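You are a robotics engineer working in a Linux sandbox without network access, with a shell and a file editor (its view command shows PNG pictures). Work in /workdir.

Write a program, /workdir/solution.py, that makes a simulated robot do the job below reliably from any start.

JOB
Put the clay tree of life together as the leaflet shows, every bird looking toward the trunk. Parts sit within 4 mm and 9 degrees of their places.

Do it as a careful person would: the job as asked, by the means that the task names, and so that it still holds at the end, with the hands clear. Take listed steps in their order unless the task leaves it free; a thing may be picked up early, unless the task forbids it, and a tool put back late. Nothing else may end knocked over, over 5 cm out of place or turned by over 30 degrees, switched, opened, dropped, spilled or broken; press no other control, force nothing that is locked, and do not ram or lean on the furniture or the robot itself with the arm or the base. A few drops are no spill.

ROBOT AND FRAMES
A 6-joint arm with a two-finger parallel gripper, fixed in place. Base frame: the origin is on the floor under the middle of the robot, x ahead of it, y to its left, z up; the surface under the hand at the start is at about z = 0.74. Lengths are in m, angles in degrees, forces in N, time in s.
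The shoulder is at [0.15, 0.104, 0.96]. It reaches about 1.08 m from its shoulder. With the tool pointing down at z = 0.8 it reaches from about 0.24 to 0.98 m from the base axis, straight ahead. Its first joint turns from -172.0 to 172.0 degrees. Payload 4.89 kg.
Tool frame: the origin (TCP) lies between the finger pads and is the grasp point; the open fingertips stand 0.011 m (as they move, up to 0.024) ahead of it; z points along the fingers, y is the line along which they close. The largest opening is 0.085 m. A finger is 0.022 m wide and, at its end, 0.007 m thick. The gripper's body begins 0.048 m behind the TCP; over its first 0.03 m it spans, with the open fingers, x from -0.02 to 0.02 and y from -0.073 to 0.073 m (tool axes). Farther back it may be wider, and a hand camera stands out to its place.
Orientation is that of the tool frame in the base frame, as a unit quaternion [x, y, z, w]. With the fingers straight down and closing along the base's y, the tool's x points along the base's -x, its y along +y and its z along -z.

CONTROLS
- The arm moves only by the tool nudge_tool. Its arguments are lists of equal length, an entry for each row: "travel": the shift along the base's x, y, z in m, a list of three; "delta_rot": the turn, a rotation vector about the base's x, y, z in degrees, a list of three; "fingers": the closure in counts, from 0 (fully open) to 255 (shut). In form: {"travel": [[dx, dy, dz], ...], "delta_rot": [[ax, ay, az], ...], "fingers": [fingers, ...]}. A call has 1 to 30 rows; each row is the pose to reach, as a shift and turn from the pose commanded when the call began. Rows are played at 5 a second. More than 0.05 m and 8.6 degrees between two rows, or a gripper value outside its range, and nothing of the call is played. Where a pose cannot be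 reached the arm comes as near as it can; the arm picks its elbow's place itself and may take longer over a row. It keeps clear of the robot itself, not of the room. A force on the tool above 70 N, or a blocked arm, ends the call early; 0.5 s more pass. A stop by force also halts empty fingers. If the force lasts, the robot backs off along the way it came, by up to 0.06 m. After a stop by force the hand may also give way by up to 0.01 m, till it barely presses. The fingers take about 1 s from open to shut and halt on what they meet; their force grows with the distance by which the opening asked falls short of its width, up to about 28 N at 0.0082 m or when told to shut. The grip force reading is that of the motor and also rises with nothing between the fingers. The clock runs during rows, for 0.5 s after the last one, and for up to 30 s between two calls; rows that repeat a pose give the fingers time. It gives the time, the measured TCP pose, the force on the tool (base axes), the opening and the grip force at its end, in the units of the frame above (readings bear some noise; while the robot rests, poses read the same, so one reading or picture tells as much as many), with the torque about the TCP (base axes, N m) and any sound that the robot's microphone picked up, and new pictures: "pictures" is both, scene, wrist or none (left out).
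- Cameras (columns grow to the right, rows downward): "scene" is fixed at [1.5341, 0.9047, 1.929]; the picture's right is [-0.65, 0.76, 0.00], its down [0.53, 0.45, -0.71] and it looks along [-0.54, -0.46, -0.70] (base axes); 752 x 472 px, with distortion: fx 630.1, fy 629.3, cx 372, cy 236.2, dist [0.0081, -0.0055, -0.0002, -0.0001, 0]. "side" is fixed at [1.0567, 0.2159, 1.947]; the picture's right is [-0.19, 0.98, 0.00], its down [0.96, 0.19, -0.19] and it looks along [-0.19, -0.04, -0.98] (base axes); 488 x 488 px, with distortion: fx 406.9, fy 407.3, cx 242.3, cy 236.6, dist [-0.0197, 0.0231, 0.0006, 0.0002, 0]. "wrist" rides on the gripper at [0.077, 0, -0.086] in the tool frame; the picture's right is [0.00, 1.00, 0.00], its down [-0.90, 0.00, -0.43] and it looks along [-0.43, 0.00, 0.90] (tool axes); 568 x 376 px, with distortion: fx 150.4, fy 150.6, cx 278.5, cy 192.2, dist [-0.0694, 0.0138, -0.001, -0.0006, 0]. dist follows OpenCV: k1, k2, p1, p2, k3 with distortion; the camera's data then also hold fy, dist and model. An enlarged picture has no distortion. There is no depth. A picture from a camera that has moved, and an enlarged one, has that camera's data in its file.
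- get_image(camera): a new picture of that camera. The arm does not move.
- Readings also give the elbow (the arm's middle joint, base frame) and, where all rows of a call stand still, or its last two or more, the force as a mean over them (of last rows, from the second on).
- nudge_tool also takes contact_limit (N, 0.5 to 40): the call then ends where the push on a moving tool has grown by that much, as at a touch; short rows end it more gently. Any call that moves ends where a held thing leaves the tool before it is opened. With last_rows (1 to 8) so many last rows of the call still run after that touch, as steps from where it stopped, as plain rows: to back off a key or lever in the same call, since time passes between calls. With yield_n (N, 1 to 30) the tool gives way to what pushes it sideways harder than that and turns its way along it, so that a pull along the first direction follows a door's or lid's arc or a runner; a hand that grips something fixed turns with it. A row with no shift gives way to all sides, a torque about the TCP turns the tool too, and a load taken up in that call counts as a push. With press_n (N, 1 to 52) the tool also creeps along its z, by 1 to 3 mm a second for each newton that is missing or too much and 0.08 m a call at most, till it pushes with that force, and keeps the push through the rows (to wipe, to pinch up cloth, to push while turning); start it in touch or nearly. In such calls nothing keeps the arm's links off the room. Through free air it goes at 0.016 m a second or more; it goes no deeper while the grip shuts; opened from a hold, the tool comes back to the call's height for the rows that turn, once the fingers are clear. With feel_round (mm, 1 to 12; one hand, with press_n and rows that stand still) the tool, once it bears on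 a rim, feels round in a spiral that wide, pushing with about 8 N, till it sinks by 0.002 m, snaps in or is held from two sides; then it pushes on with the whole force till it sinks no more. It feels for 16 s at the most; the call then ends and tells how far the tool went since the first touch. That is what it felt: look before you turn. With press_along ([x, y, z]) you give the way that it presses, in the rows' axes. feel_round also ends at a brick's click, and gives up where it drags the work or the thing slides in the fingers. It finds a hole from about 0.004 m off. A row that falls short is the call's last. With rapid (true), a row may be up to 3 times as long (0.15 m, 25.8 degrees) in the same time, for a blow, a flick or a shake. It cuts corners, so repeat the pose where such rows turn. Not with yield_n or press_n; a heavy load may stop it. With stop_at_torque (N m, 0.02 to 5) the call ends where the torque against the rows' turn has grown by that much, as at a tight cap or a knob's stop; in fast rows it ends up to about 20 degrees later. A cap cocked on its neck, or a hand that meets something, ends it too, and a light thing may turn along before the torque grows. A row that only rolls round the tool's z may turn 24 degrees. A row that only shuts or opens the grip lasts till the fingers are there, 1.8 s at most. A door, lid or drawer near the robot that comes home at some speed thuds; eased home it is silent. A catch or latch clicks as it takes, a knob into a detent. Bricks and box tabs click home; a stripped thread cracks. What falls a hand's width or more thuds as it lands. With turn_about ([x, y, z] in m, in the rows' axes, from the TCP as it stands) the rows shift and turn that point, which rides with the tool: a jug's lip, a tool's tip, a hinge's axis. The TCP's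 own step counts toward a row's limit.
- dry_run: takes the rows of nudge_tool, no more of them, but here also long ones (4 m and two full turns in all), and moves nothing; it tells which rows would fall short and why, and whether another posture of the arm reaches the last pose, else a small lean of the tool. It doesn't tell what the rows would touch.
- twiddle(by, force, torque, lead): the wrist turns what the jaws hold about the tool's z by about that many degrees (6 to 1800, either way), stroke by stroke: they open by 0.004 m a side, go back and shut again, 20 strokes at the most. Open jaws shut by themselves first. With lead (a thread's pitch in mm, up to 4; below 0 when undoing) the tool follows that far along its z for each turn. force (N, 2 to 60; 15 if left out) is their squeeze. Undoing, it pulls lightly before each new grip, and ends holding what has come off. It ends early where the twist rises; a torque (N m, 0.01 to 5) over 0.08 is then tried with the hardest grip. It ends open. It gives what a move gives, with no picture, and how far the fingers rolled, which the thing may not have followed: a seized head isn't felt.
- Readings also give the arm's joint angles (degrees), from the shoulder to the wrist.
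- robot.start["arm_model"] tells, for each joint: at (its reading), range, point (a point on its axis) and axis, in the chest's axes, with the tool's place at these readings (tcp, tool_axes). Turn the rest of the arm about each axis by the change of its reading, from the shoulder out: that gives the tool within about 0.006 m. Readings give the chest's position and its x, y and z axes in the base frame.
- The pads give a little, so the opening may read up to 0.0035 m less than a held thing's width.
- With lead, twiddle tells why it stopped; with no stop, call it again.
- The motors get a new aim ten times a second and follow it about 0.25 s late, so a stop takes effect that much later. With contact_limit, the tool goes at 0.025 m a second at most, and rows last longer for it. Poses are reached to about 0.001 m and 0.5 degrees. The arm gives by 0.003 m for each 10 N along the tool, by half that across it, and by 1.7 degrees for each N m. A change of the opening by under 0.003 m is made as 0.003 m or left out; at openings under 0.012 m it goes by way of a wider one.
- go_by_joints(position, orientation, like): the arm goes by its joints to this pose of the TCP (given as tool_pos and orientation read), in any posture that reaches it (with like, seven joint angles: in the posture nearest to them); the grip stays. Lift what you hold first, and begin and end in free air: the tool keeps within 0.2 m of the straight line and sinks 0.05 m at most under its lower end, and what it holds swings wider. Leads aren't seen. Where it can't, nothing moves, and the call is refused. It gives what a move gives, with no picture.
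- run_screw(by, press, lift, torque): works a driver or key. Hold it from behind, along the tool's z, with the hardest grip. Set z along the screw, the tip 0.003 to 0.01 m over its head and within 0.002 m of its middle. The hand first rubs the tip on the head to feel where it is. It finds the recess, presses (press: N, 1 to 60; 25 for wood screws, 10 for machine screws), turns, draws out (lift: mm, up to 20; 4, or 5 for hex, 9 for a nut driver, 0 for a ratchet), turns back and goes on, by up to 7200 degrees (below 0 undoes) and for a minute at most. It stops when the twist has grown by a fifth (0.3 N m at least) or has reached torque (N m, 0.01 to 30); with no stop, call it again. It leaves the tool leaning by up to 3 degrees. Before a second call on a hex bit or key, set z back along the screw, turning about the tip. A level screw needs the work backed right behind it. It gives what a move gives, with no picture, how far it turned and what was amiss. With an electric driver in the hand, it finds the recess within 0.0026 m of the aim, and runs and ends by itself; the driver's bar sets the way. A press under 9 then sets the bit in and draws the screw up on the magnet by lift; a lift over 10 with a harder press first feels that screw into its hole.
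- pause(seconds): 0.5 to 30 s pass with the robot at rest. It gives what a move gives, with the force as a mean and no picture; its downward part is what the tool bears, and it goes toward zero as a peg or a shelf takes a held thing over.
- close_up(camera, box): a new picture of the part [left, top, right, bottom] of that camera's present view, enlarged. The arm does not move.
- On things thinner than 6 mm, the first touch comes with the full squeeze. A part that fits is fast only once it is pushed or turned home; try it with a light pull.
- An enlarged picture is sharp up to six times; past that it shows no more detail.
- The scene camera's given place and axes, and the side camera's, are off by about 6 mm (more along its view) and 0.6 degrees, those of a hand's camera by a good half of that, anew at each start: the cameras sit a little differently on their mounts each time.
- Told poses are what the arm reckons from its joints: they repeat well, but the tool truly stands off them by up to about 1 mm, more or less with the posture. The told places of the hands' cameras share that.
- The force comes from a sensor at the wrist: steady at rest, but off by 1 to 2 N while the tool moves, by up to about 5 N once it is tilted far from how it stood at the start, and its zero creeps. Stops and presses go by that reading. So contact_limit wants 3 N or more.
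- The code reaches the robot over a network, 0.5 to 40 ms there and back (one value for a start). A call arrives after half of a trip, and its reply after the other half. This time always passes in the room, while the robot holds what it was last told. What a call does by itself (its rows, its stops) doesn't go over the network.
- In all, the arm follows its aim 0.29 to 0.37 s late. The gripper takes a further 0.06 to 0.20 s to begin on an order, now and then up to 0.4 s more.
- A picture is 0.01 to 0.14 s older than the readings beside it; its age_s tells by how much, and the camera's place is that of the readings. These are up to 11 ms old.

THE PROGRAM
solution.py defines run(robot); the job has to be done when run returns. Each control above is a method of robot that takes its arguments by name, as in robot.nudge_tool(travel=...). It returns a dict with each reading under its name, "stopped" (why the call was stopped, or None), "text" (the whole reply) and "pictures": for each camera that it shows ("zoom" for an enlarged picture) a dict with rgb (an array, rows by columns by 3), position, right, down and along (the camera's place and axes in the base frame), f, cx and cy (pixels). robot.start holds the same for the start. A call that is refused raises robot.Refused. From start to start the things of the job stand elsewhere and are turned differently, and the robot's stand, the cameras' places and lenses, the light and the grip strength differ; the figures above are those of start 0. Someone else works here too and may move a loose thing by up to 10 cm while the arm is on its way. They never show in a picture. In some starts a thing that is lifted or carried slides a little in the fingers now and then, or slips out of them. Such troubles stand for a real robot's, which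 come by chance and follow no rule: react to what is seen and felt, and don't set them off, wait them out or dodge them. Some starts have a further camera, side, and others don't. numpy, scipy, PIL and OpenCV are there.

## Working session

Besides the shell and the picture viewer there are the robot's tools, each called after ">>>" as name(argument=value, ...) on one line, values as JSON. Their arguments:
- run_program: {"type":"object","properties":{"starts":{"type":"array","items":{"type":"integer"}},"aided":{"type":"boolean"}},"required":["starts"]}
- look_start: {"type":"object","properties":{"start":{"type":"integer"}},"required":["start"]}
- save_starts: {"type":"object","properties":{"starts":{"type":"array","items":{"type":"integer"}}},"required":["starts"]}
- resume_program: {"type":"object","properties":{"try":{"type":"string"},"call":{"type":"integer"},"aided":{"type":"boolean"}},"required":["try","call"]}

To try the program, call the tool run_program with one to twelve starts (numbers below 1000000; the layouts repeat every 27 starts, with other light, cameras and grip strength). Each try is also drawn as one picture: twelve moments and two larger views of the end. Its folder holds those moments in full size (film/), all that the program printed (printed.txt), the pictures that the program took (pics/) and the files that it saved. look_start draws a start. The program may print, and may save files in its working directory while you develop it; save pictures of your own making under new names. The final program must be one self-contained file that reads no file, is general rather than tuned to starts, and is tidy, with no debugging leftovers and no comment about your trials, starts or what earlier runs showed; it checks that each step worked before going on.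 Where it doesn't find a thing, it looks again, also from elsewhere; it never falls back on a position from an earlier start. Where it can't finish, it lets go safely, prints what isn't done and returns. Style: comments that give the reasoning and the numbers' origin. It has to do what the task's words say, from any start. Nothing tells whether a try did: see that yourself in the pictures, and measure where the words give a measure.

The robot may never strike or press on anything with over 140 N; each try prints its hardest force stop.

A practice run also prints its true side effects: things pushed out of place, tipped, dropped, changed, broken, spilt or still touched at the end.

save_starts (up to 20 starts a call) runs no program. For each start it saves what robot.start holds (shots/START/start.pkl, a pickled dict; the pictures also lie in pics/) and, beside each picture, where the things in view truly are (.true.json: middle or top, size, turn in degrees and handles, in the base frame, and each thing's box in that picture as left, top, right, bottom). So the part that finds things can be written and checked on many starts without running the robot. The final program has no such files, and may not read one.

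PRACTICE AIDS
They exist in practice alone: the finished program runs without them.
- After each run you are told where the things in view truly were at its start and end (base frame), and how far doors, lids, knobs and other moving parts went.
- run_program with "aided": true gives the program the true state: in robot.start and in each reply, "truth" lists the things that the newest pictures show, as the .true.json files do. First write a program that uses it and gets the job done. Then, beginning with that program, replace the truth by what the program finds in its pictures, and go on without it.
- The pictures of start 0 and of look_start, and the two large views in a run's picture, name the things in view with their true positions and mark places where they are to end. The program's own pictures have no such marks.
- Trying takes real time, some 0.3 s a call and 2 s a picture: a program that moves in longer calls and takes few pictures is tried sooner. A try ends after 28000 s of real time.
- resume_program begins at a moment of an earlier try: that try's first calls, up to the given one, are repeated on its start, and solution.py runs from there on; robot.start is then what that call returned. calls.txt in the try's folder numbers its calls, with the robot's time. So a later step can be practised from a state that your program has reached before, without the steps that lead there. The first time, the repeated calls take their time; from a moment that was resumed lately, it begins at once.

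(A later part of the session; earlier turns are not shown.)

```bash
cd /workdir/dev; wc -l p*.py hooks.py make.py; cat make.py hooks.py; cat p1_geom.py p2a_colours.py
```

```text
   205 p1_geom.py
   177 p2_shapes.py
    21 p2a_colours.py
   275 p3_vision.py
    86 p4_body.py
   335 p5_scene.py
   308 p6_plan.py
    99 p7_arm.py
   560 p8_job.py
    96 hooks.py
     7 make.py
  2169 total
import sys
from devlib import src
parts=['p1_geom.py','p2a_colours.py','p2_shapes.py','p3_vision.py','p4_body.py','p5_scene.py','p6_plan.py','p7_arm.py','p8_job.py']
import os
if os.path.exists('p0_head.py'): parts.insert(0,'p0_head.py')
text=''.join(open(p).read() for p in parts+sys.argv[1:])
compile(text,'solution.py','exec'); open('/workdir/solution.py','w').write(text); print(text.count('\n'),'lines')


# ======================= development hooks (not in the final file) =======================
import pickle, time, traceback
LOG=dict(views=[],events=[]); JOB=[None]
def _f(v,k=1000,n=1): return '('+','.join(f'{x*k:.{n}f}' for x in np.ravel(v))+')'
def _rel(a,b):
    d=inverse(a)@b; return _f(d[:3,3])+_f(rotation_vector(d),1)
def say(*a):
    with open('log.txt','a') as f: _print(f'[{_T[0]:4.0f}]',*a,file=f)
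_T=[0]; TAG=['']; SLOT=[None]; _print=print
_note=Arm.note
def note(self,reply):
    _note(self,reply); _T[0]=reply.get('t',0); self.reply=reply
    txt=reply.get('text','')
    for w in ('heard',):
        if w in txt: say('   TEXT',[l for l in txt.splitlines() if w in l]); break
Arm.note=note
_look=Arm.look
def look(self,points,load=None):
    v=_look(self,points,load); v.n=len(LOG['views']); J=JOB[0]; S=J.scene
    th=S.things+([S.held] if S.held else [])
    LOG['views'].append(dict(rgb=cv2.imencode('.png',v.rgb)[1],f=v.f,centre=v.centre,told=v.told,camera=v.camera,hand=v.hand,grey=v.grey.copy(),width=self.width,t=_T[0],tag=TAG[0],force=self.force,tool=self.tool,slot=SLOT[0] and J.steps.index(SLOT[0]),slots=[th.index(x.thing) if x.thing in th else None for x in J.steps],
        things=[(t.kind.name,t.place,t.slot is not None) for t in th],board=S.board.copy(),leaflet=S.leaflet,held=S.held and (S.held.kind.name,J.grip,-1)))
    return v
Arm.look=look
_feel=Arm.feel
def feel(self,goal,step,limit):
    a=self.tool; r=_feel(self,goal,step,limit)
    if r or step<0.002: say(f'   feel from {_f((a-goal)[:3,3])} to {_f((self.tool-goal)[:3,3])} F{_f(self.force,1)}',(r or '')[:60])
    return r
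Arm.feel=feel
_mf=Arm.move_fingers
def mf(self,o):
    _mf(self,o)
    if o==0: say(f'   shut {self.width*1000:.1f} F{_f(self.force,1)}')
Arm.move_fingers=mf
_fit=fit
FITS=[]
def fit(shape,place,views,*a,**k):
    r=_fit(shape,place,views,*a,**k); FITS.append((r,place,shape)); del FITS[:-80]; return r
def _ag(f): return f'{f.agreement:.2f}/{f.count}'
def wrapm(cls,name,before=None,after=None):
    orig=getattr(cls,name)
    def w(self,*a,**k):
        c=before(self,*a,**k) if before else None
        try: r=orig(self,*a,**k)
        except Exception as e:
            if after: after(self,c,e,*a,**k)
            raise
        if after: after(self,c,r,*a,**k)
        return r
    setattr(cls,name,w)
def _things(J): return '; '.join(f'{t.kind.name}{_f(t.centre,1,3)}{t.tilt:.0f}{"?"*bool(t.doubtful)}' for t in J.scene.loose() if t.doubtful)+' MISSING '+str([k.name for k in J.scene.missing()])
def _nv(): return f'v{len(LOG["views"])-1}'
wrapm(Job,'calibrate_on_foot',None,lambda J,c,r:say('calib',_nv(),r,'corr',_rel(np.eye(4),J.arm.correction),'foot',_f(J.scene.foot.place[:3,3],1,4),round(heading(J.scene.foot.place[:3,0]),1),[_ag(f[0]) for f in FITS[-5:]]))
wrapm(Job,'survey',None,lambda J,c,r,v:say('survey',_nv(),_things(J)))
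wrapm(Job,'follow_tree',None,lambda J,c,r,v:say('follow_tree',_nv(),_f(J.scene.foot.place[:3,3],1,4),round(heading(J.scene.foot.place[:3,0]),1)))
wrapm(Job,'inspect',lambda J,t:t.place,lambda J,c,r,t:say('inspect',_nv(),t.kind.name,_rel(c,t.place),f'tilt {t.tilt:.0f}',r or ''))
wrapm(Job,'take',lambda J,m:say(f'TAKE {m.thing.kind.name} at {_f(m.thing.centre,1,3)} tilt {m.thing.tilt:.0f} cost {m.cost:.1f} az {m.grasp.azimuth} pitch {m.grasp.pitch} w {m.grasp.width*1000:.0f} manner {m.grasp.manner} way {m.way[2]*1000:.0f} to {_f(m.goal[:3,3],1,3)}'))
_judge=Scene.judge; MER=[]
def judge(self,*a,**k):
    r=_judge(self,*a,**k); MER.append(round(float(r[0]),2)); del MER[:-8]; return r
Scene.judge=judge
wrapm(Job,'confirm',lambda J,t:(MER.clear(),t.place)[1],lambda J,c,r,t:say('   confirm',_nv(),_rel(c,t.place),sorted(MER)[::-1][:2],r or ''))
wrapm(Job,'close_on',None,lambda J,c,r,m:say('   near',_nv(),_ag(FITS[-1][0]),_rel(FITS[-1][1],FITS[-1][0].place)))
wrapm(Job,'look_at_load',lambda J,*a:J.grip,lambda J,c,r,*a:say('   load',_nv(),_rel(c,J.grip),' '.join(_ag(f[0]) for f in FITS[-3:]),f'w {J.arm.width*1000:.1f}'))
def _tw(J,s):
    return f'twist {wrap(2*(heading(s.thing.place[:3,0])-heading(J.scene.foot.place[:3,0])))/2:.1f}'
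QUIET=[False]
wrapm(Job,'refit',lambda J,s,v:(s.thing.place,SLOT[0] and SLOT[0].seat()),lambda J,c,r,s,v:QUIET[0] or say('   refit',s.kind.name,_nv(),_ag(FITS[-1][0]),*(('seat moved',_rel(c[1],SLOT[0].seat())) if SLOT[0] and SLOT[0].parent is s else ('moved',_rel(c[0],s.thing.place),'off',s.parent and _rel(s.seat(),s.thing.place))),_tw(J,s)))
wrapm(Job,'is_on',None,lambda J,c,r,s,g:say('   is_on',_nv(),r,f'gap {g*1000:.1f}',_ag(FITS[-2][0]),_ag(FITS[-1][0])))
wrapm(Job,'mount',lambda J,m,s:SLOT.__setitem__(0,s),lambda J,c,r,m,s:SLOT.__setitem__(0,None))
AUD=[]
_adm=Slot.admits
def adm(self,place):
    r=_adm(self,place)
    if QUIET[0]:
        off=inverse(self.seat())@place; AUD.append(f'{self.kind.name[:9]} {_ag(FITS[-1][0])} {np.linalg.norm(off[:3,3])*1000:.1f}mm {angle(off[:3,2],Z):.1f}d'+('' if r else ' BAD'))
    return r
Slot.admits=adm
wrapm(Job,'audit',lambda J:(QUIET.__setitem__(0,True),AUD.clear()),lambda J,c,r:(QUIET.__setitem__(0,False),say('AUDIT',_nv(),r,'; '.join(AUD),[_tw(J,s) for s in J.steps if s.thing and 'bough' in s.kind.name])))
def print(*a,**k):
    if not str(a[0]).startswith('Placed'): _print(*a,**k)
    say('>>',*a)
_init=Job.__init__
def init(self,robot):
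    _init(self,robot); JOB[0]=self
Job.__init__=init
_run=run
def run(robot):
    try: _run(robot)
    except Exception: print(traceback.format_exc())
    finally:
        J=JOB[0]; LOG['things']=[(t.kind.name,t.place,t.slot is not None) for t in J.scene.things]
        pickle.dump(LOG,open('views.pkl','wb')); say('cpu',time.process_time())
import copy
import functools
import itertools

import cv2
import numpy as np
from scipy.spatial import cKDTree
from scipy.spatial.transform import Rotation

MM = 0.001
X, Y, Z = np.eye(3)
inverse = np.linalg.inv


# ---------------------------------------------------------------------------
# Poses: 4x4 matrices, in metres and degrees
# ---------------------------------------------------------------------------

def unit(v):
    return v / np.maximum(np.linalg.norm(v, axis=-1, keepdims=True), 1e-12)


def pose(place=(0, 0, 0), axes=np.eye(3)):
    out = np.eye(4)
    out[:3, :3], out[:3, 3] = axes, place
    return out


def rotation(vector):
    """The matrix of a rotation vector given in degrees."""
    return cv2.Rodrigues(np.radians(np.asarray(vector, float)))[0]


def turn(axis, degrees):
    return pose(axes=rotation(np.asarray(axis) * degrees))


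def rotation_vector(matrix):
    return Rotation.from_matrix(matrix[:3, :3]).as_rotvec(degrees=True)


def apply(t, points):
    return np.asarray(points) @ t[:3, :3].T + t[:3, 3]


def shifted(t, by):
    return pose(t[:3, 3] + by, t[:3, :3])


def between(a, b, share):
    """The pose that share of the way from a to b."""
    turned = rotation(rotation_vector(b[:3, :3] @ a[:3, :3].T) * share)
    return pose(a[:3, 3] + (b[:3, 3] - a[:3, 3]) * share, turned @ a[:3, :3])


def angle(a, b):
    return np.degrees(np.arccos(np.clip(np.dot(unit(a), unit(b)), -1, 1)))


def apart(a, b):
    """Distance and angle between two poses."""
    cosine = (np.sum(a[:3, :3] * b[:3, :3]) - 1) / 2
    return np.linalg.norm(a[:3, 3] - b[:3, 3]), np.degrees(np.arccos(np.clip(cosine, -1, 1)))


def heading(v):
    return np.degrees(np.arctan2(v[1], v[0]))


def wrap(degrees):
    return (degrees + 180) % 360 - 180


def swing(a, b):
    """The smallest rotation (vector, degrees) that takes direction a to b."""
    return unit(np.cross(a, b)) * angle(a, b)


# ---------------------------------------------------------------------------
# Shapes: unions of simple convex solids, which rays can be cast at
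# ---------------------------------------------------------------------------
# A solid is (form, colour, middle, half axes as columns, taper), given in mm.
# In its own unit coordinates u, a ball is |u| <= 1; a rod (round) and a block
# (square) span |u_z| <= 1 and have the half widths 1 + taper * u_z.

BALL, ROD, BLOCK = range(3)
CORNERS = np.array(list(itertools.product((-1, 1), repeat=3)))


def ball(colour, middle, radii, pitch=0, yaw=0):
    axes = rotation(Z * yaw) @ rotation(Y * pitch) * radii
    return [(BALL, colour, np.array(middle, float), axes, (0, 0))]


def rod(colour, start, end, r0, r1):
    start, end = np.array(start, float), np.array(end, float)
    along = unit(end - start)
    across = unit(np.cross(along, X if abs(along[1]) > 0.9 else Y))
    r = (r0 + r1) / 2
    axes = np.c_[across * r, np.cross(along, across) * r, (end - start) / 2]
    return [(ROD, colour, (start + end) / 2, axes, ((r1 - r) / r,) * 2)]


def lathe(colour, profile, x=0):
    """Upright rods through the (radius, height) points of a profile."""
    return [solid for (r0, z0), (r1, z1) in zip(profile, profile[1:]) if z1 > z0
            for solid in rod(colour, (x, 0, z0), (x, 0, z1), r0, r1)]


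def drum(colour, r, height, bevel):
    return lathe(colour, [(r - bevel, 0), (r, bevel), (r, height - bevel), (r - bevel, height)])


def band(colour, r, z0, z1):
    return lathe(colour, [(r, z0), (r, z1)])


def block(colour, low, high, narrowing=0):
    low, high = np.array(low, float), np.array(high, float)
    half = (high - low) / 2 - np.array([1, 1, 0]) * narrowing / 2
    return [(BLOCK, colour, (low + high) / 2, np.diag(half), tuple(-narrowing / 2 / half[:2]))]


def tenon(colour, x, z, length, width, height, bevel=1):
    a, b, shoulder = length / 2, width / 2, z + height - 2 * bevel
    return (block(colour, (x - a, -b, z - 1), (x + a, b, shoulder))
            + block(colour, (x - a, -b, shoulder), (x + a, b, z + height), bevel))


def skin(form, middle, axes, taper, spacing):
    """Points on a solid's surface, about `spacing` apart."""
    steps = [np.linspace(-1, 1, 2 * int(h / spacing) + 3) for h in np.linalg.norm(axes, axis=0)]
    u = np.stack(np.meshgrid(*steps), -1).reshape(-1, 3)
    u = u[abs(u).max(1) > 0.999]
    if form == BALL:
        u = unit(u)
    elif form == ROD:
        u[:, :2] = unit(u[:, :2]) * abs(u[:, :2]).max(1, keepdims=True)
    u[:, :2] *= 1 + taper * u[:, 2:]
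    return u @ axes.T + middle


class Shape:
    def __init__(self, solids):
        form, colour, middle, axes, taper = zip(*solids)
        self.form = np.array(form)
        self.colour = np.array([COLOUR_NAMES.index(c) for c in colour] + [-1])
        self.middle, self.axes = np.array(middle) * MM, np.array(axes) * MM
        self.taper = np.array(taper, float)
        self.to_unit = np.linalg.inv(self.axes)
        half = np.linalg.norm(self.axes, axis=1)
        wide = half[:, :2] * (1 + abs(self.taper))
        self.reach = np.choose(self.form, [half.max(1), np.hypot(wide[:, 0], half[:, 2]),
                                           np.hypot(np.hypot(*wide.T), half[:, 2])])
        spacing = min(max(2 * MM, half.max() / 25), 8 * MM)
        self.skins = [skin(*solid, spacing) for solid in zip(self.form, self.middle, self.axes, self.taper)]
        points = np.vstack(self.skins)
        self.points = points[np.unique(np.round(points / spacing), axis=0, return_index=True)[1]]
        self.low, self.high = points.min(0), points.max(0)
        self.centre = (self.low + self.high) / 2
        self.radius = np.linalg.norm(points - self.centre, axis=1).max()
        self.corners = (CORNERS @ self.axes.transpose(0, 2, 1) + self.middle[:, None]).reshape(-1, 3)

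    def gap(self, points):
        """The least distance from points (in the shape's frame) to a shape made of blocks."""
        half = np.linalg.norm(self.axes, axis=1)
        directions = (self.axes / half[:, None]).transpose(1, 0, 2).reshape(3, -1)
        along = points @ directions - np.einsum('qi,qij->qj', self.middle, self.axes / half[:, None]).ravel()
        outside = np.maximum(abs(along) - half.ravel(), 0) ** 2
        return np.sqrt((outside[:, 0::3] + outside[:, 1::3] + outside[:, 2::3]).min(initial=1))

    def cast(self, place, origin, rays):
        """Depth (inf for a miss) and colour (-1) at which unit rays meet the shape at `place`."""
        rays = rays @ place[:3, :3]
        offset = apply(inverse(place), origin) - self.middle
        # Only pairs of a ray and a solid whose bounding ball it meets are worked out.
        ray, solid = np.nonzero((offset ** 2).sum(1) - (rays @ offset.T) ** 2 < self.reach ** 2)
        ox, oy, oz = np.einsum('qij,qj->qi', self.to_unit, offset)[solid].T
        dx, dy, dz = np.einsum('nij,nj->ni', self.to_unit[solid], rays[ray]).T + 1e-9
        form, (kx, ky) = self.form[solid], self.taper[solid].T
        near = np.minimum((-1 - oz) / dz, (1 - oz) / dz)
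        far = np.maximum((-1 - oz) / dz, (1 - oz) / dz)
        square = np.where(form == BALL, 1, -kx ** 2)
        a = dx ** 2 + dy ** 2 + square * dz ** 2
        b = ox * dx + oy * dy + (square * oz - kx) * dz
        c = ox ** 2 + oy ** 2 + (square * oz - 2 * kx) * oz - 1
        disc = b * b - a * c
        root = np.sqrt(np.maximum(disc, 0))
        enter, leave = (-b - root) / a, (-b + root) / a
        # A ray steeper than a cone's side stays inside it on the wide end.
        enter = np.where((a < 0) & (kx * dz < 0), -np.inf, enter)
        leave = np.where((a < 0) & (kx * dz > 0), np.inf, np.where(disc < 0, -np.inf, leave))
        flat = form == BLOCK
        enter[flat], leave[flat] = -np.inf, np.inf
        for o, d, k in ((ox, dx, kx), (-ox, -dx, kx), (oy, dy, ky), (-oy, -dy, ky)):
            rate = (d - k * dz)[flat]
            t = (1 + k * oz - o)[flat] / rate
            enter[flat] = np.maximum(enter[flat], np.where(rate < 0, t, -np.inf))
            leave[flat] = np.minimum(leave[flat], np.where(rate > 0, t, np.inf))
        near, far = np.maximum(near, enter), np.minimum(far, leave)
        hits = np.nonzero((near < far) & (near > 0))[0]
        hits = hits[np.argsort(-near[hits])]  # the nearest hit of a ray is written last
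        depth, first = np.full(len(rays), np.inf), np.full(len(rays), -1)
        depth[ray[hits]], first[ray[hits]] = near[hits], solid[hits]
        return depth, self.colour[first]


# ---------------------------------------------------------------------------
# The paints: hue and its half width (degrees), saturation from and to, value
# from and to. They are taken relative to the grey board, which cancels the
# camera's exposure and colour cast.
# ---------------------------------------------------------------------------

COLOURS = {
    'blue': (229, 10, 0.35, 1, 0.15, 2), 'pink': (329, 12, 0.35, 1, 0.25, 2),
    'orange': (23, 5, 0.58, 1, 0.35, 2), 'yellow': (44, 8, 0.55, 1, 0.3, 2),
    'teal': (188, 10, 0.3, 1, 0.15, 2), 'red': (359, 7, 0.42, 1, 0.25, 2),
    'purple': (268, 11, 0.28, 1, 0.2, 2), 'stem': (107, 15, 0.28, 1, 0.12, 2),
    'bough': (133, 15, 0.24, 1, 0.12, 2), 'leaf': (93, 12, 0.3, 1, 0.2, 2),
    'clay': (21, 5, 0.33, 0.68, 0.35, 2), 'wax': (42, 14, 0.12, 0.35, 0.45, 2),
    'white': (0, 180, 0, 0.12, 0.8, 2), 'steel': (0, 180, 0, 0.16, 0.45, 1.05),
    'hole': (188, 25, 0.25, 1, 0, 0.45), 'wood': (29, 5, 0.38, 0.6, 0.4, 1.6),
    'board': (0, 180, 0, 0.04, 0.5, 1.1), 'black': (0, 180, 0, 0.3, 0, 0.6),
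}
COLOUR_NAMES = list(COLOURS)
COLOUR_TABLE = np.array(list(COLOURS.values()), np.float32)
```

```bash
cd /workdir/dev; cat p2_shapes.py
```

```text
# ---------------------------------------------------------------------------
# The kit. Sizes (mm) were measured on enlarged pictures from several sides.
# A part's origin is the middle of its underside; x is the long way of its
# socket and tenon, which for a bird is the way it looks.
# ---------------------------------------------------------------------------

def circle(radius, count):
    """(x, y, degrees) of evenly spaced places."""
    return [(radius * np.cos(np.radians(a)), radius * np.sin(np.radians(a)), a)
            for a in np.arange(count) * 360 / count]


def foot_solids():
    solids = lathe('clay', [(70, 0), (70, 22), (17.4, 42)]) + tenon('clay', 0, 42, 18, 12, 17)
    for x, y, a in circle(49.2, 12):
        solids += ball('stem', (x, y, 30), (11.7, 5.7, 2.5), yaw=a)
    return solids


def trunk_solids(colour, height):
    solids = drum(colour, 17, height, 0.9) + tenon('clay', 0, height, 18, 12, 17)
    solids += band('white', 17.15, 5, 8) + band('white', 17.15, height - 8, height - 5)
    for x, y, a in circle(16.5, 8):
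        solids += ball('yellow', (x, y, height / 2), (1.2, 2.7, 2.7), yaw=a)
    return solids


def bough_solids(stations):
    solids = drum('bough', 18, 30, 0.9) + band('yellow', 18.15, 12, 18) + tenon('clay', 0, 30, 18, 12, 17)
    arm = [(16, 15), (34, 10.1), (stations[-1] - 17.5, 10.1), (stations[-1], 14)]
    for side in (-1, 1):
        for (x0, z0), (x1, z1) in zip(arm, arm[1:]):
            solids += rod('bough', (side * x0, 0, z0), (side * x1, 0, z1), 6.4, 6.4)
        for number, x in enumerate(stations):
            solids += lathe('white', [(6, 12), (11.7, 20.5), (12, 24)], side * x)
            solids += (tenon('steel', side * x, 24, 8, 4, 12) if number < 2
                       else lathe('steel', [(3, 24), (3, 34), (2, 36)], side * x))
            for y in (-6, 6):
                solids += ball('leaf', (side * (x - 20), y, 11), (9.2, 1.8, 4), pitch=-side * 25)
    return solids


def bird_solids(colour, wing):
    return (drum('stem', 9, 15, 1) + ball(colour, (0, 0, 23), (13.8, 8.45, 8.95))
            + ball(colour, (10.5, 0, 34), (5.95,) * 3) + rod('orange', (15, 0, 34), (21.6, 0, 34), 2.2, 0.2)
            + ball(colour, (-14, 0, 28.8), (10.1, 4.45, 2.3), pitch=44)
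            + ball(wing, (-2, -7.4, 24), (8.45, 1.75, 4.5), pitch=20)
            + ball(wing, (-2, 7.4, 24), (8.45, 1.75, 4.5), pitch=20))


def flower_solids(colour):
    solids = drum('stem', 9, 15, 1) + ball('yellow', (0, 0, 29), (7, 5.5, 7))
    for x, z, _ in circle(10.7, 8):
        solids += ball(colour, (x, 0, 29 + z), (5.6, 4.15, 5.6))
    return solids


def cup_solids():
    # The holes for the candle and for the pin are drawn as dark spots.
    return (drum('teal', 14, 30, 0.7) + band('white', 14.15, 20, 24)
            + band('hole', 7.4, 29, 30.03) + band('hole', 3.4, -0.03, 1))


def sun_solids():
    solids = drum('yellow', 16, 21.7, 1) + rod('yellow', (0, -4, 44), (0, 4, 44), 23, 23)
    for side in (-1, 1):
        solids += rod('yellow', (0, 4 * side, 44), (0, 7.1 * side, 44), 23, 19.7)
    for x, z, a in circle(1, 12):
        if not 210 < a < 330:
            solids += rod('orange', (23 * x, 0, 44 + 23 * z), (32 * x, 0, 44 + 32 * z), 4, 1)
    return solids


def candle_solids():
    return lathe('wax', [(7, 0), (7, 60), (2.8, 66.2)])


class Kind:
    """A sort of part: how many the kit has, after what spin (degrees; 0 if it is round) it
    looks the same again, the colours and size (mm) of the spots that give it away, and
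    the holds that it offers."""

    def __init__(self, name, solids, count, symmetry, keys, spot, holds):
        self.name, self.shape, self.count, self.symmetry = name, Shape(solids), count, symmetry
        self.keys, self.spot, self.holds = [COLOUR_NAMES.index(key) for key in keys], spot * MM, holds


# A hold: the height (mm) at which the pads meet the part, how far their tips reach past
# that, the part's width there, the directions of closing (degrees off the part's y, either
# way), a cost, and how the part behaves. It stays put in a FIRM hold, which may be used on
# the tree, and in a PINCH between two points; it turns toward the pads in a SWIVEL.
FIRM, PINCH, SWIVEL = range(3)
ANY = range(0, 91, 15)
STEM_HOLDS = [(11, 5, 18, [0], 0, FIRM), (11, 5, 18, [15], 0.3, SWIVEL),
              (11, 5, 18, [30], 0.8, SWIVEL), (11, 5, 18, [42], 1.4, SWIVEL), (7, 5, 18, [75, 90], 0, PINCH)]
BIRD_HOLDS = STEM_HOLDS + [(34, 12, 43, [90], 0.8, PINCH)]
FLOWER_HOLDS = STEM_HOLDS + [(29, 7, 32, [90], 0.6, PINCH), (29, 7, 11, [0], 1, PINCH)]
SUN_HOLDS = [(44, 12, 14.2, [0], 0, FIRM), (13, 6, 32, [0, 15], 0.3, FIRM), (11, 5, 32, [60, 75, 90], 0.5, PINCH),
             (44, 12, 14.2, [15, 30], 1, SWIVEL), (44, 12, 14.2, [42], 1.6, SWIVEL), (44, 8, 64, [90], 1.5, PINCH)]
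BOUGH_HOLDS = [(39, 5, 12, [0], 0, FIRM), (39, 5, 18, [90], 0.4, FIRM), (20, 8, 36, [0, 15, 30, 45], 0.5, FIRM)]


def trunk_holds(height):
    return [(height - 14, 10, 34, ANY, 0, FIRM), (height + 9, 5, 12, [0], 0.3, FIRM),
            (height + 9, 5, 18, [90], 0.5, FIRM)]


# Large things come first, so that they claim their pixels before the small ones are sought.
KINDS = {kind.name: kind for kind in (
    Kind('foot', foot_solids(), 1, 30, ['clay'], 35, []),
    Kind('long bough', bough_solids((48, 92, 135)), 1, 180, ['bough'], 12, BOUGH_HOLDS),
    Kind('short bough', bough_solids((46, 90)), 1, 180, ['bough'], 12, BOUGH_HOLDS),
    Kind('short trunk', trunk_solids('red', 45), 1, 180, ['red'], 12, trunk_holds(45)),
    Kind('tall trunk', trunk_solids('purple', 62), 1, 180, ['purple'], 12, trunk_holds(62)),
    Kind('sun', sun_solids(), 1, 180, ['yellow'], 12, SUN_HOLDS),
    Kind('cup', cup_solids(), 2, 0, ['teal'], 9, [(18, 8, 28, ANY, 0, FIRM)]),
    Kind('blue bird', bird_solids('blue', 'yellow'), 2, 360, ['blue'], 6, BIRD_HOLDS),
    Kind('pink flower', flower_solids('pink'), 2, 180, ['pink'], 6, FLOWER_HOLDS),
    Kind('candle', candle_solids(), 2, 0, ['wax'], 6, [(50, 8, 14, ANY, 0, FIRM), (36, 8, 14, ANY, 0.5, FIRM)]),
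    Kind('orange flower', flower_solids('orange'), 2, 180, ['orange', 'stem'], 5, FLOWER_HOLDS),
    Kind('white bird', bird_solids('white', 'teal'), 2, 360, ['teal', 'stem', 'white'], 4, BIRD_HOLDS),
)}

# The board's origin is the middle of its top, with y toward the leaflet. It carries two
# wooden pegs for the boughs and two wooden holders for the candles.
BOARD_HALF, BOARD_THICKNESS = np.array([420, 165]) * MM, 12 * MM
BOARD = Shape(block('board', (-420, -165, -0.3), (420, 165, 0)))
BOARD_RIM = Shape([solid for side in (-1, 1) for solid in
                   block('board', (-428, 165 * side - 8, -1), (428, 165 * side + 8, 0))
                   + block('board', (420 * side - 8, -173, -1), (420 * side + 8, 173, 0))])
FITTINGS = [(Shape(tenon('wood', 0, 0, 18, 12, 17)), pose((x, 0.123, 0))) for x in (-0.255, 0.225)]
FITTINGS += [(Shape(drum('wood', 13, 12, 0.8)), pose((x, -0.085, 0))) for x in (-0.045, 0.045)]
HAND_ROOM = Shape(ball('board', (0, 0, 0), (45, 45, 20)))  # what the fingers need round a part
# The leaflet's origin is the middle of its lower edge; it leans back at 60 degrees.
LEAFLET = Shape([(BLOCK, 'white', rotation(X * 60) @ (0, 151, 0), rotation(X * 60) * (210.5, 151, 0.5), (0, 0))])


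class Slot:
    """A place on the tree: `x` and `z` (mm) on the part below, over a joint `depth` deep."""

    def __init__(self, kind, parent, x, z, depth):
        self.kind, self.parent, self.depth, self.thing = KINDS[kind], parent, depth * MM, None
        # A part on the +x side is turned round, so that every bird looks toward the trunk.
        self.offset = pose((x * MM, 0, z * MM)) @ turn(Z, 180 * (x > 0))
        self.lever = abs(x) * MM + (parent.lever if parent else 0)  # the distance from the trunk

    def seat(self):
        """The pose that its part is to have: on the real part below, if that is there yet."""
        below = self.parent.thing.place if self.parent.thing else self.parent.seat()
        return below @ self.offset

    def admits(self, place):
        """Whether a pose is that of the seat, with a margin inside the job's 4 mm and 9 degrees."""
        off, symmetry = inverse(self.seat()) @ place, self.kind.symmetry
        spin = abs(wrap(heading(off[:3, 0]) * 360 / symmetry)) * symmetry / 360 if symmetry else 0
        return np.linalg.norm(off[:3, 3]) < 3.5 * MM and np.hypot(angle(off[:3, 2], Z), spin) < 8

    def rests_on(self, other):
        return self is other or (self.parent is not None and self.parent.rests_on(other))


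def leaflet_steps(root):
    """The slots in the order of the leaflet's steps 2 to 10; step 1 is the foot."""
    def pair(kind, parent, x):
        return [Slot(kind, parent, side * x, 24, 12) for side in (-1, 1)]

    short_trunk = Slot('short trunk', root, 0, 42, 17)
    long_bough = Slot('long bough', short_trunk, 0, 45, 17)
    cups = pair('cup', long_bough, 135)
    tall_trunk = Slot('tall trunk', long_bough, 0, 30, 17)
    short_bough = Slot('short bough', tall_trunk, 0, 62, 17)
    return ([short_trunk, long_bough] + pair('pink flower', long_bough, 48) + pair('blue bird', long_bough, 92)
            + cups + [tall_trunk, short_bough] + pair('orange flower', short_bough, 46)
            + pair('white bird', short_bough, 90) + [Slot('sun', short_bough, 0, 30, 17)]
            + [Slot('candle', cup, 0, 15, 15) for cup in cups])
```

```bash
cd /workdir/dev; cat p3_vision.py
```

```text
# ---------------------------------------------------------------------------
# Pictures
# ---------------------------------------------------------------------------

def likeness(hsv, colour):
    """How well pixels (hue, saturation, value) match a named colour, 0 to 1."""
    hue, spread, s_low, s_high, v_low, v_high = np.moveaxis(COLOUR_TABLE[colour], -1, 0)
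    h, s, v = np.moveaxis(hsv, -1, 0)
    miss = ((np.maximum(abs(wrap(h - hue)) - spread, 0) / 4) ** 2
            + (np.maximum(np.maximum(s_low - s, s - s_high), 0) / 0.05) ** 2
            + (np.maximum(np.maximum(v_low - v, v - v_high), 0) / 0.1) ** 2)
    return np.exp(-miss / 2)


class View:
    """A picture without distortion, with the camera's pose (x right, y down, z along)."""

    def __init__(self, picture):
        self.rgb = picture['rgb']
        self.f, self.centre = picture['f'], np.array([picture['cx'], picture['cy']])
        if 'dist' in picture:
            lens = lambda fy: np.array([[self.f, 0, picture['cx']], [0, fy, picture['cy']], [0, 0, 1]])
            self.rgb = cv2.undistort(self.rgb, lens(picture['fy']), np.array(picture['dist']), None, lens(self.f))
        axes = Rotation.from_matrix(np.c_[picture['right'], picture['down'], picture['along']]).as_matrix()
        self.told = pose(picture['position'], axes)
        self.camera = self.told
        self.size = np.array(self.rgb.shape[1::-1])
        self.grey = np.full(3, 160, np.float32)  # the board's colour in this picture
        self.hand = None  # the tool's pose, for a picture of the hand's camera
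        self.screens = []  # (shape, pose) of the hand and its load, which hide things

    @property
    def eye(self):
        return self.camera[:3, 3]

    def project(self, points):
        local = apply(inverse(self.camera), points)
        return self.f * local[..., :2] / np.maximum(local[..., 2:], 1e-3) + self.centre

    def rays(self, pixels):
        flat = (np.reshape(pixels, (-1, 2)) - self.centre) / self.f
        return unit(np.c_[flat, np.ones(len(flat))]) @ self.camera[:3, :3].T

    def inside(self, pixels, border=0):
        return np.all((pixels >= border) & (pixels <= self.size - 1 - border), -1)

    def pixel_size(self, point):
        return apply(inverse(self.camera), point)[..., 2] / self.f

    def sample(self, pixels):
        """Colours at a 2D array of pixels, as multiples of the board's grey."""
        colours = cv2.remap(self.rgb, pixels.astype(np.float32), None, cv2.INTER_LINEAR,
                            borderMode=cv2.BORDER_REPLICATE)
        return colours / self.grey

    def on_plane(self, pixels, height):
        """The points at a height that are seen at these pixels."""
        rays = self.rays(pixels)
        return self.eye + rays * ((height - self.eye[2]) / np.minimum(rays[:, 2:], -0.05))

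    def silhouette(self, shape, place, border=0):
        """The pixels that a shape covers, grown by a border (pixels)."""
        mask = np.zeros(self.rgb.shape[:2], np.uint8)
        for points in shape.skins:
            points = apply(place, points)
            points = points[(points - self.eye) @ self.camera[:3, 2] > 10 * MM]
            if len(points) > 2:
                cv2.fillConvexPoly(mask, cv2.convexHull(np.int32(np.round(self.project(points)))), 1)
        return cv2.dilate(mask, np.ones((2 * int(border) + 1,) * 2, np.uint8)) > 0

    def covered(self, rays, depth, others):
        """Which rays meet one of the other (shape, pose) pairs before `depth`."""
        hidden = np.zeros(len(rays), bool)
        for shape, place in others:
            offset = apply(place, shape.centre) - self.eye
            near = offset @ offset - (rays @ offset) ** 2 < shape.radius ** 2
            if near.any():
                hidden[near] |= shape.cast(place, self.eye, rays[near])[0] < depth[near]
        return hidden


def to_hsv(colours):
    return cv2.cvtColor(colours.astype(np.float32), cv2.COLOR_RGB2HSV)


def pixel_grid(low, high, step):
    return np.stack(np.meshgrid(np.arange(low[0], high[0], step), np.arange(low[1], high[1], step)), -1)


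# ---------------------------------------------------------------------------
# Fitting a shape's pose to the edges in pictures
# ---------------------------------------------------------------------------

RING = np.array([(np.cos(a), np.sin(a)) for a in np.arange(12) * np.pi / 6 + 0.2])


def outline(view, shape, place, others, cells=90):
    """Where a view should show borders between colours: pixels, normals, the colours
    on the near and on the far side, and the points on the shape."""
    def cast(pixels):
        return shape.cast(place, view.eye, view.rays(pixels))

    box = view.project(apply(place, shape.points[::5]))
    low, high = np.maximum(box.min(0) - 8, 2), np.minimum(box.max(0) + 8, view.size - 2)
    if np.any(high - low < 8):
        return None
    step = max(np.sqrt(np.prod(high - low)) / cells, 1.0)
    grid = pixel_grid(low, high, step)
    colour = cast(grid)[1].reshape(grid.shape[:2])
    across, down = colour[:, :-1] != colour[:, 1:], colour[:-1] != colour[1:]
    a, b = np.r_[grid[:, :-1][across], grid[:-1][down]], np.r_[grid[:, 1:][across], grid[1:][down]]
    first = np.r_[colour[:, :-1][across], colour[:-1][down]]
    if len(a) < 8:
        return None
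    some = np.unique(np.linspace(0, len(a) - 1, 600).astype(int))
    a, b, first = a[some], b[some], first[some]
    for _ in range(4):
        middle = (a + b) / 2
        same = (cast(middle)[1] == first)[:, None]
        a, b = np.where(same, middle, a), np.where(same, b, middle)
    (depth_a, colour_a), (depth_b, colour_b) = cast(a), cast(b)
    a_near = depth_a < depth_b
    near, far = np.where(a_near, colour_a, colour_b), np.where(a_near, colour_b, colour_a)
    pixels, depth = (a + b) / 2, np.minimum(depth_a, depth_b)
    # A ring of rays gives the border's normal and weeds out corners and slivers.
    around = cast(pixels[:, None] + RING * np.clip(step, 1.5, 2.5))[1].reshape(len(pixels), -1)
    is_near, is_far = around == near[:, None], around == far[:, None]
    normals = (is_far * 1.0 - is_near) @ RING
    keep = (np.linalg.norm(normals, axis=1) > 6.8) & ((is_near | is_far).all(1))
    normals = unit(normals)
    for side in (-3, 3):
        keep &= ~view.covered(view.rays(pixels + side * normals), depth + MM, others)
    if keep.sum() < 8:
        return None
    points = view.eye + view.rays(pixels) * depth[:, None]
    return pixels[keep], normals[keep], near[keep], far[keep], points[keep]


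def find_edges(view, pixels, normals, near, far, span):
    """Along each normal, the offset (pixels) and quality of the step from the near
    colour to the far one. A colour of -1 stands for any background."""
    step = max(0.5, span / 16)
    side = max(int(round(2.0 / step)), 1)
    along = np.arange(-span - 2 * side * step, span + 2.01 * side * step, step)
    line = pixels[:, None] + normals[:, None] * along[:, None]
    tangent = normals[:, None, ::-1] * (1, -1)
    colours = sum(view.sample(line + k * tangent) for k in (-1, 0, 1)) / 3
    hsv = to_hsv(colours)
    like_near = likeness(hsv, near[:, None])
    tinted = COLOUR_TABLE[near, 1] < 180
    like_far = np.where(far[:, None] >= 0, likeness(hsv, far[:, None]), 1 - 0.7 * like_near * tinted[:, None])
    # Changes of tint count double: shadows change only the brightness.
    colours = 2 * colours - colours.mean(2, keepdims=True)
    colours = cv2.GaussianBlur(colours, (0, 1), 0.7 / step)
    slope = np.linalg.norm(np.gradient(colours, step, axis=1), axis=2)
    fits = (0.08 + np.roll(like_near, side, 1)) * (0.08 + np.roll(like_far, -side, 1))
    peak = (slope >= np.roll(slope, 1, 1)) & (slope > np.roll(slope, -1, 1)) & (abs(along) <= span)
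    quality = peak * fits * slope / (slope + 0.05) * (slope > 0.015) * view.inside(line, 1)
    best = np.clip(np.argmax(quality / (1 + (along / span) ** 2), 1), 1, len(along) - 2)
    rows = np.arange(len(best))
    before, at, after = (slope[rows, best + k] for k in (-1, 0, 1))
    fine = np.clip((after - before) / np.maximum(2 * (2 * at - before - after), 1e-9), -0.5, 0.5)
    return along[best] + fine * step, quality[rows, best]


class Edges:
    """Edges found in one view. Each spans a plane with the eye, in which its point of the
    shape has to lie: so the pose follows from distances between points and planes."""

    def __init__(self, view, shape, place, others, span):
        self.view, self.count = view, 0
        found = outline(view, shape, place, others)
        if found is None:
            return
        pixels, normals, near, far, points = found
        self.pixel = np.maximum(view.pixel_size(points), 1e-5)
        span = float(np.clip(span / np.median(self.pixel), 2.5, 40))
        offset, self.quality = find_edges(view, pixels, normals, near, far, span)
        seen = pixels + normals * offset[:, None]
        self.planes = unit(np.cross(view.rays(seen), view.rays(seen + normals[:, ::-1] * (1, -1))))
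        self.local = apply(inverse(place), points)
        self.span, self.count = span * self.pixel, len(pixels)

    def misses(self, place):
        points = apply(place, self.local)
        return points, ((points - self.view.eye) * self.planes).sum(1)

    def weights(self, miss, tight):
        """Tukey weights. An edge is good to half a pixel or 0.15 mm, and as errors run
        along whole borders a view counts as no more than 40 separate edges."""
        noise = np.maximum(0.5 * self.pixel, 0.15 * MM)
        cut = np.maximum(self.span * tight, 3 * noise)
        robust = np.maximum(1 - (miss / cut) ** 2, 0) ** 2
        return robust * np.minimum(self.quality / 0.5, 1) / noise ** 2 * min(1, 40 / self.count)

    def agreeing(self, place):
        close = abs(self.misses(place)[1]) < np.maximum(1.2 * self.pixel, 0.4 * MM)
        return np.sum(close & (self.quality > 0.12))


def moved(place, step):
    """A pose after a shift (m) and a turn about its own origin (radians), in base axes."""
    return pose(place[:3, 3] + step[:3], rotation(np.degrees(step[3:])) @ place[:3, :3])


def difference(a, b):
    return np.r_[a[:3, 3] - b[:3, 3], np.radians(rotation_vector(a[:3, :3] @ b[:3, :3].T))]


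def trust(shift, tilt, axes=np.eye(3)):
    """The information matrix of a belief good to `shift` (mm) along, and `tilt` (degrees)
    about, the given axes."""
    frame = np.kron(np.eye(2), axes[:3, :3])
    spread = np.r_[np.ones(3) * shift * MM, np.radians(np.ones(3) * tilt)]
    return frame @ np.diag(spread ** -2) @ frame.T


class Fit:
    def __init__(self, place, info, agreement, count):
        self.place, self.info, self.agreement, self.count = place, info, agreement, count


def fit(shape, place, views, others=(), spans=(4, 2, 1), prior=None, info=None):
    """Refines a pose, searching ever closer (spans, mm) round the outline. `prior` and
    `info` hold what is known beforehand. `agreement` is the share of edges that match."""
    prior = place if prior is None else prior
    info = trust(20, 15) if info is None else info
    found, total = [], info
    for span in spans:
        found = [Edges(v, shape, place, list(others) + v.screens, span * MM) for v in views]
        found = [e for e in found if e.count]
        for tight in (1.5, 1.0, 0.6, 0.4, 0.3):
            total, pull = info.copy(), info @ difference(prior, place)
            for edges in found:
                points, miss = edges.misses(place)
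                rows = np.c_[edges.planes, np.cross(points - place[:3, 3], edges.planes)]
                weighted = rows.T * edges.weights(miss, tight)
                total += weighted @ rows
                pull -= weighted @ miss
            place = moved(place, np.linalg.solve(total, pull))
    count = sum(e.count for e in found)
    return Fit(place, total, sum(e.agreeing(place) for e in found) / max(count, 1), count)


def calibrate(shape, place, views, correction):
    """Fits one thing and the error of the hand camera's mount to many views of that thing.
    The mount is told to about 4 mm (more along the view) and 0.4 degrees: that is the prior."""
    for span in (6, 4, 2, 1):
        for view in views:
            view.camera = view.told @ correction
        found = [Edges(v, shape, place, v.screens, span * MM) for v in views]
        found = [e for e in found if e.count]
        seen = [e.planes @ e.view.camera[:3, :3] for e in found]
        for tight in (1.5, 1.0, 0.6, 0.4, 0.3):
            total = np.zeros((12, 12))
            total[:6, :6], total[6:, 6:] = trust(50, (0.1, 0.1, 20)), trust((4, 4, 10), 0.4)
            error = np.r_[0, 0, 0, np.radians(swing(place[:3, 2], Z)), difference(np.eye(4), correction)]
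            pull = total @ error
            for edges, planes in zip(found, seen):
                view = edges.view
                view.camera = view.told @ correction
                edges.planes = planes @ view.camera[:3, :3].T
                points, miss = edges.misses(place)
                rows = np.c_[edges.planes, np.cross(points - place[:3, 3], edges.planes), -planes,
                             -np.cross(points - view.eye, edges.planes) @ view.camera[:3, :3]]
                weighted = rows.T * edges.weights(miss, tight)
                total += weighted @ rows
                pull -= weighted @ miss
            step = np.linalg.solve(total, pull)
            place, correction = moved(place, step[:6]), correction @ moved(np.eye(4), step[6:])
    for view in views:
        view.camera = view.told @ correction
    return place, correction
```

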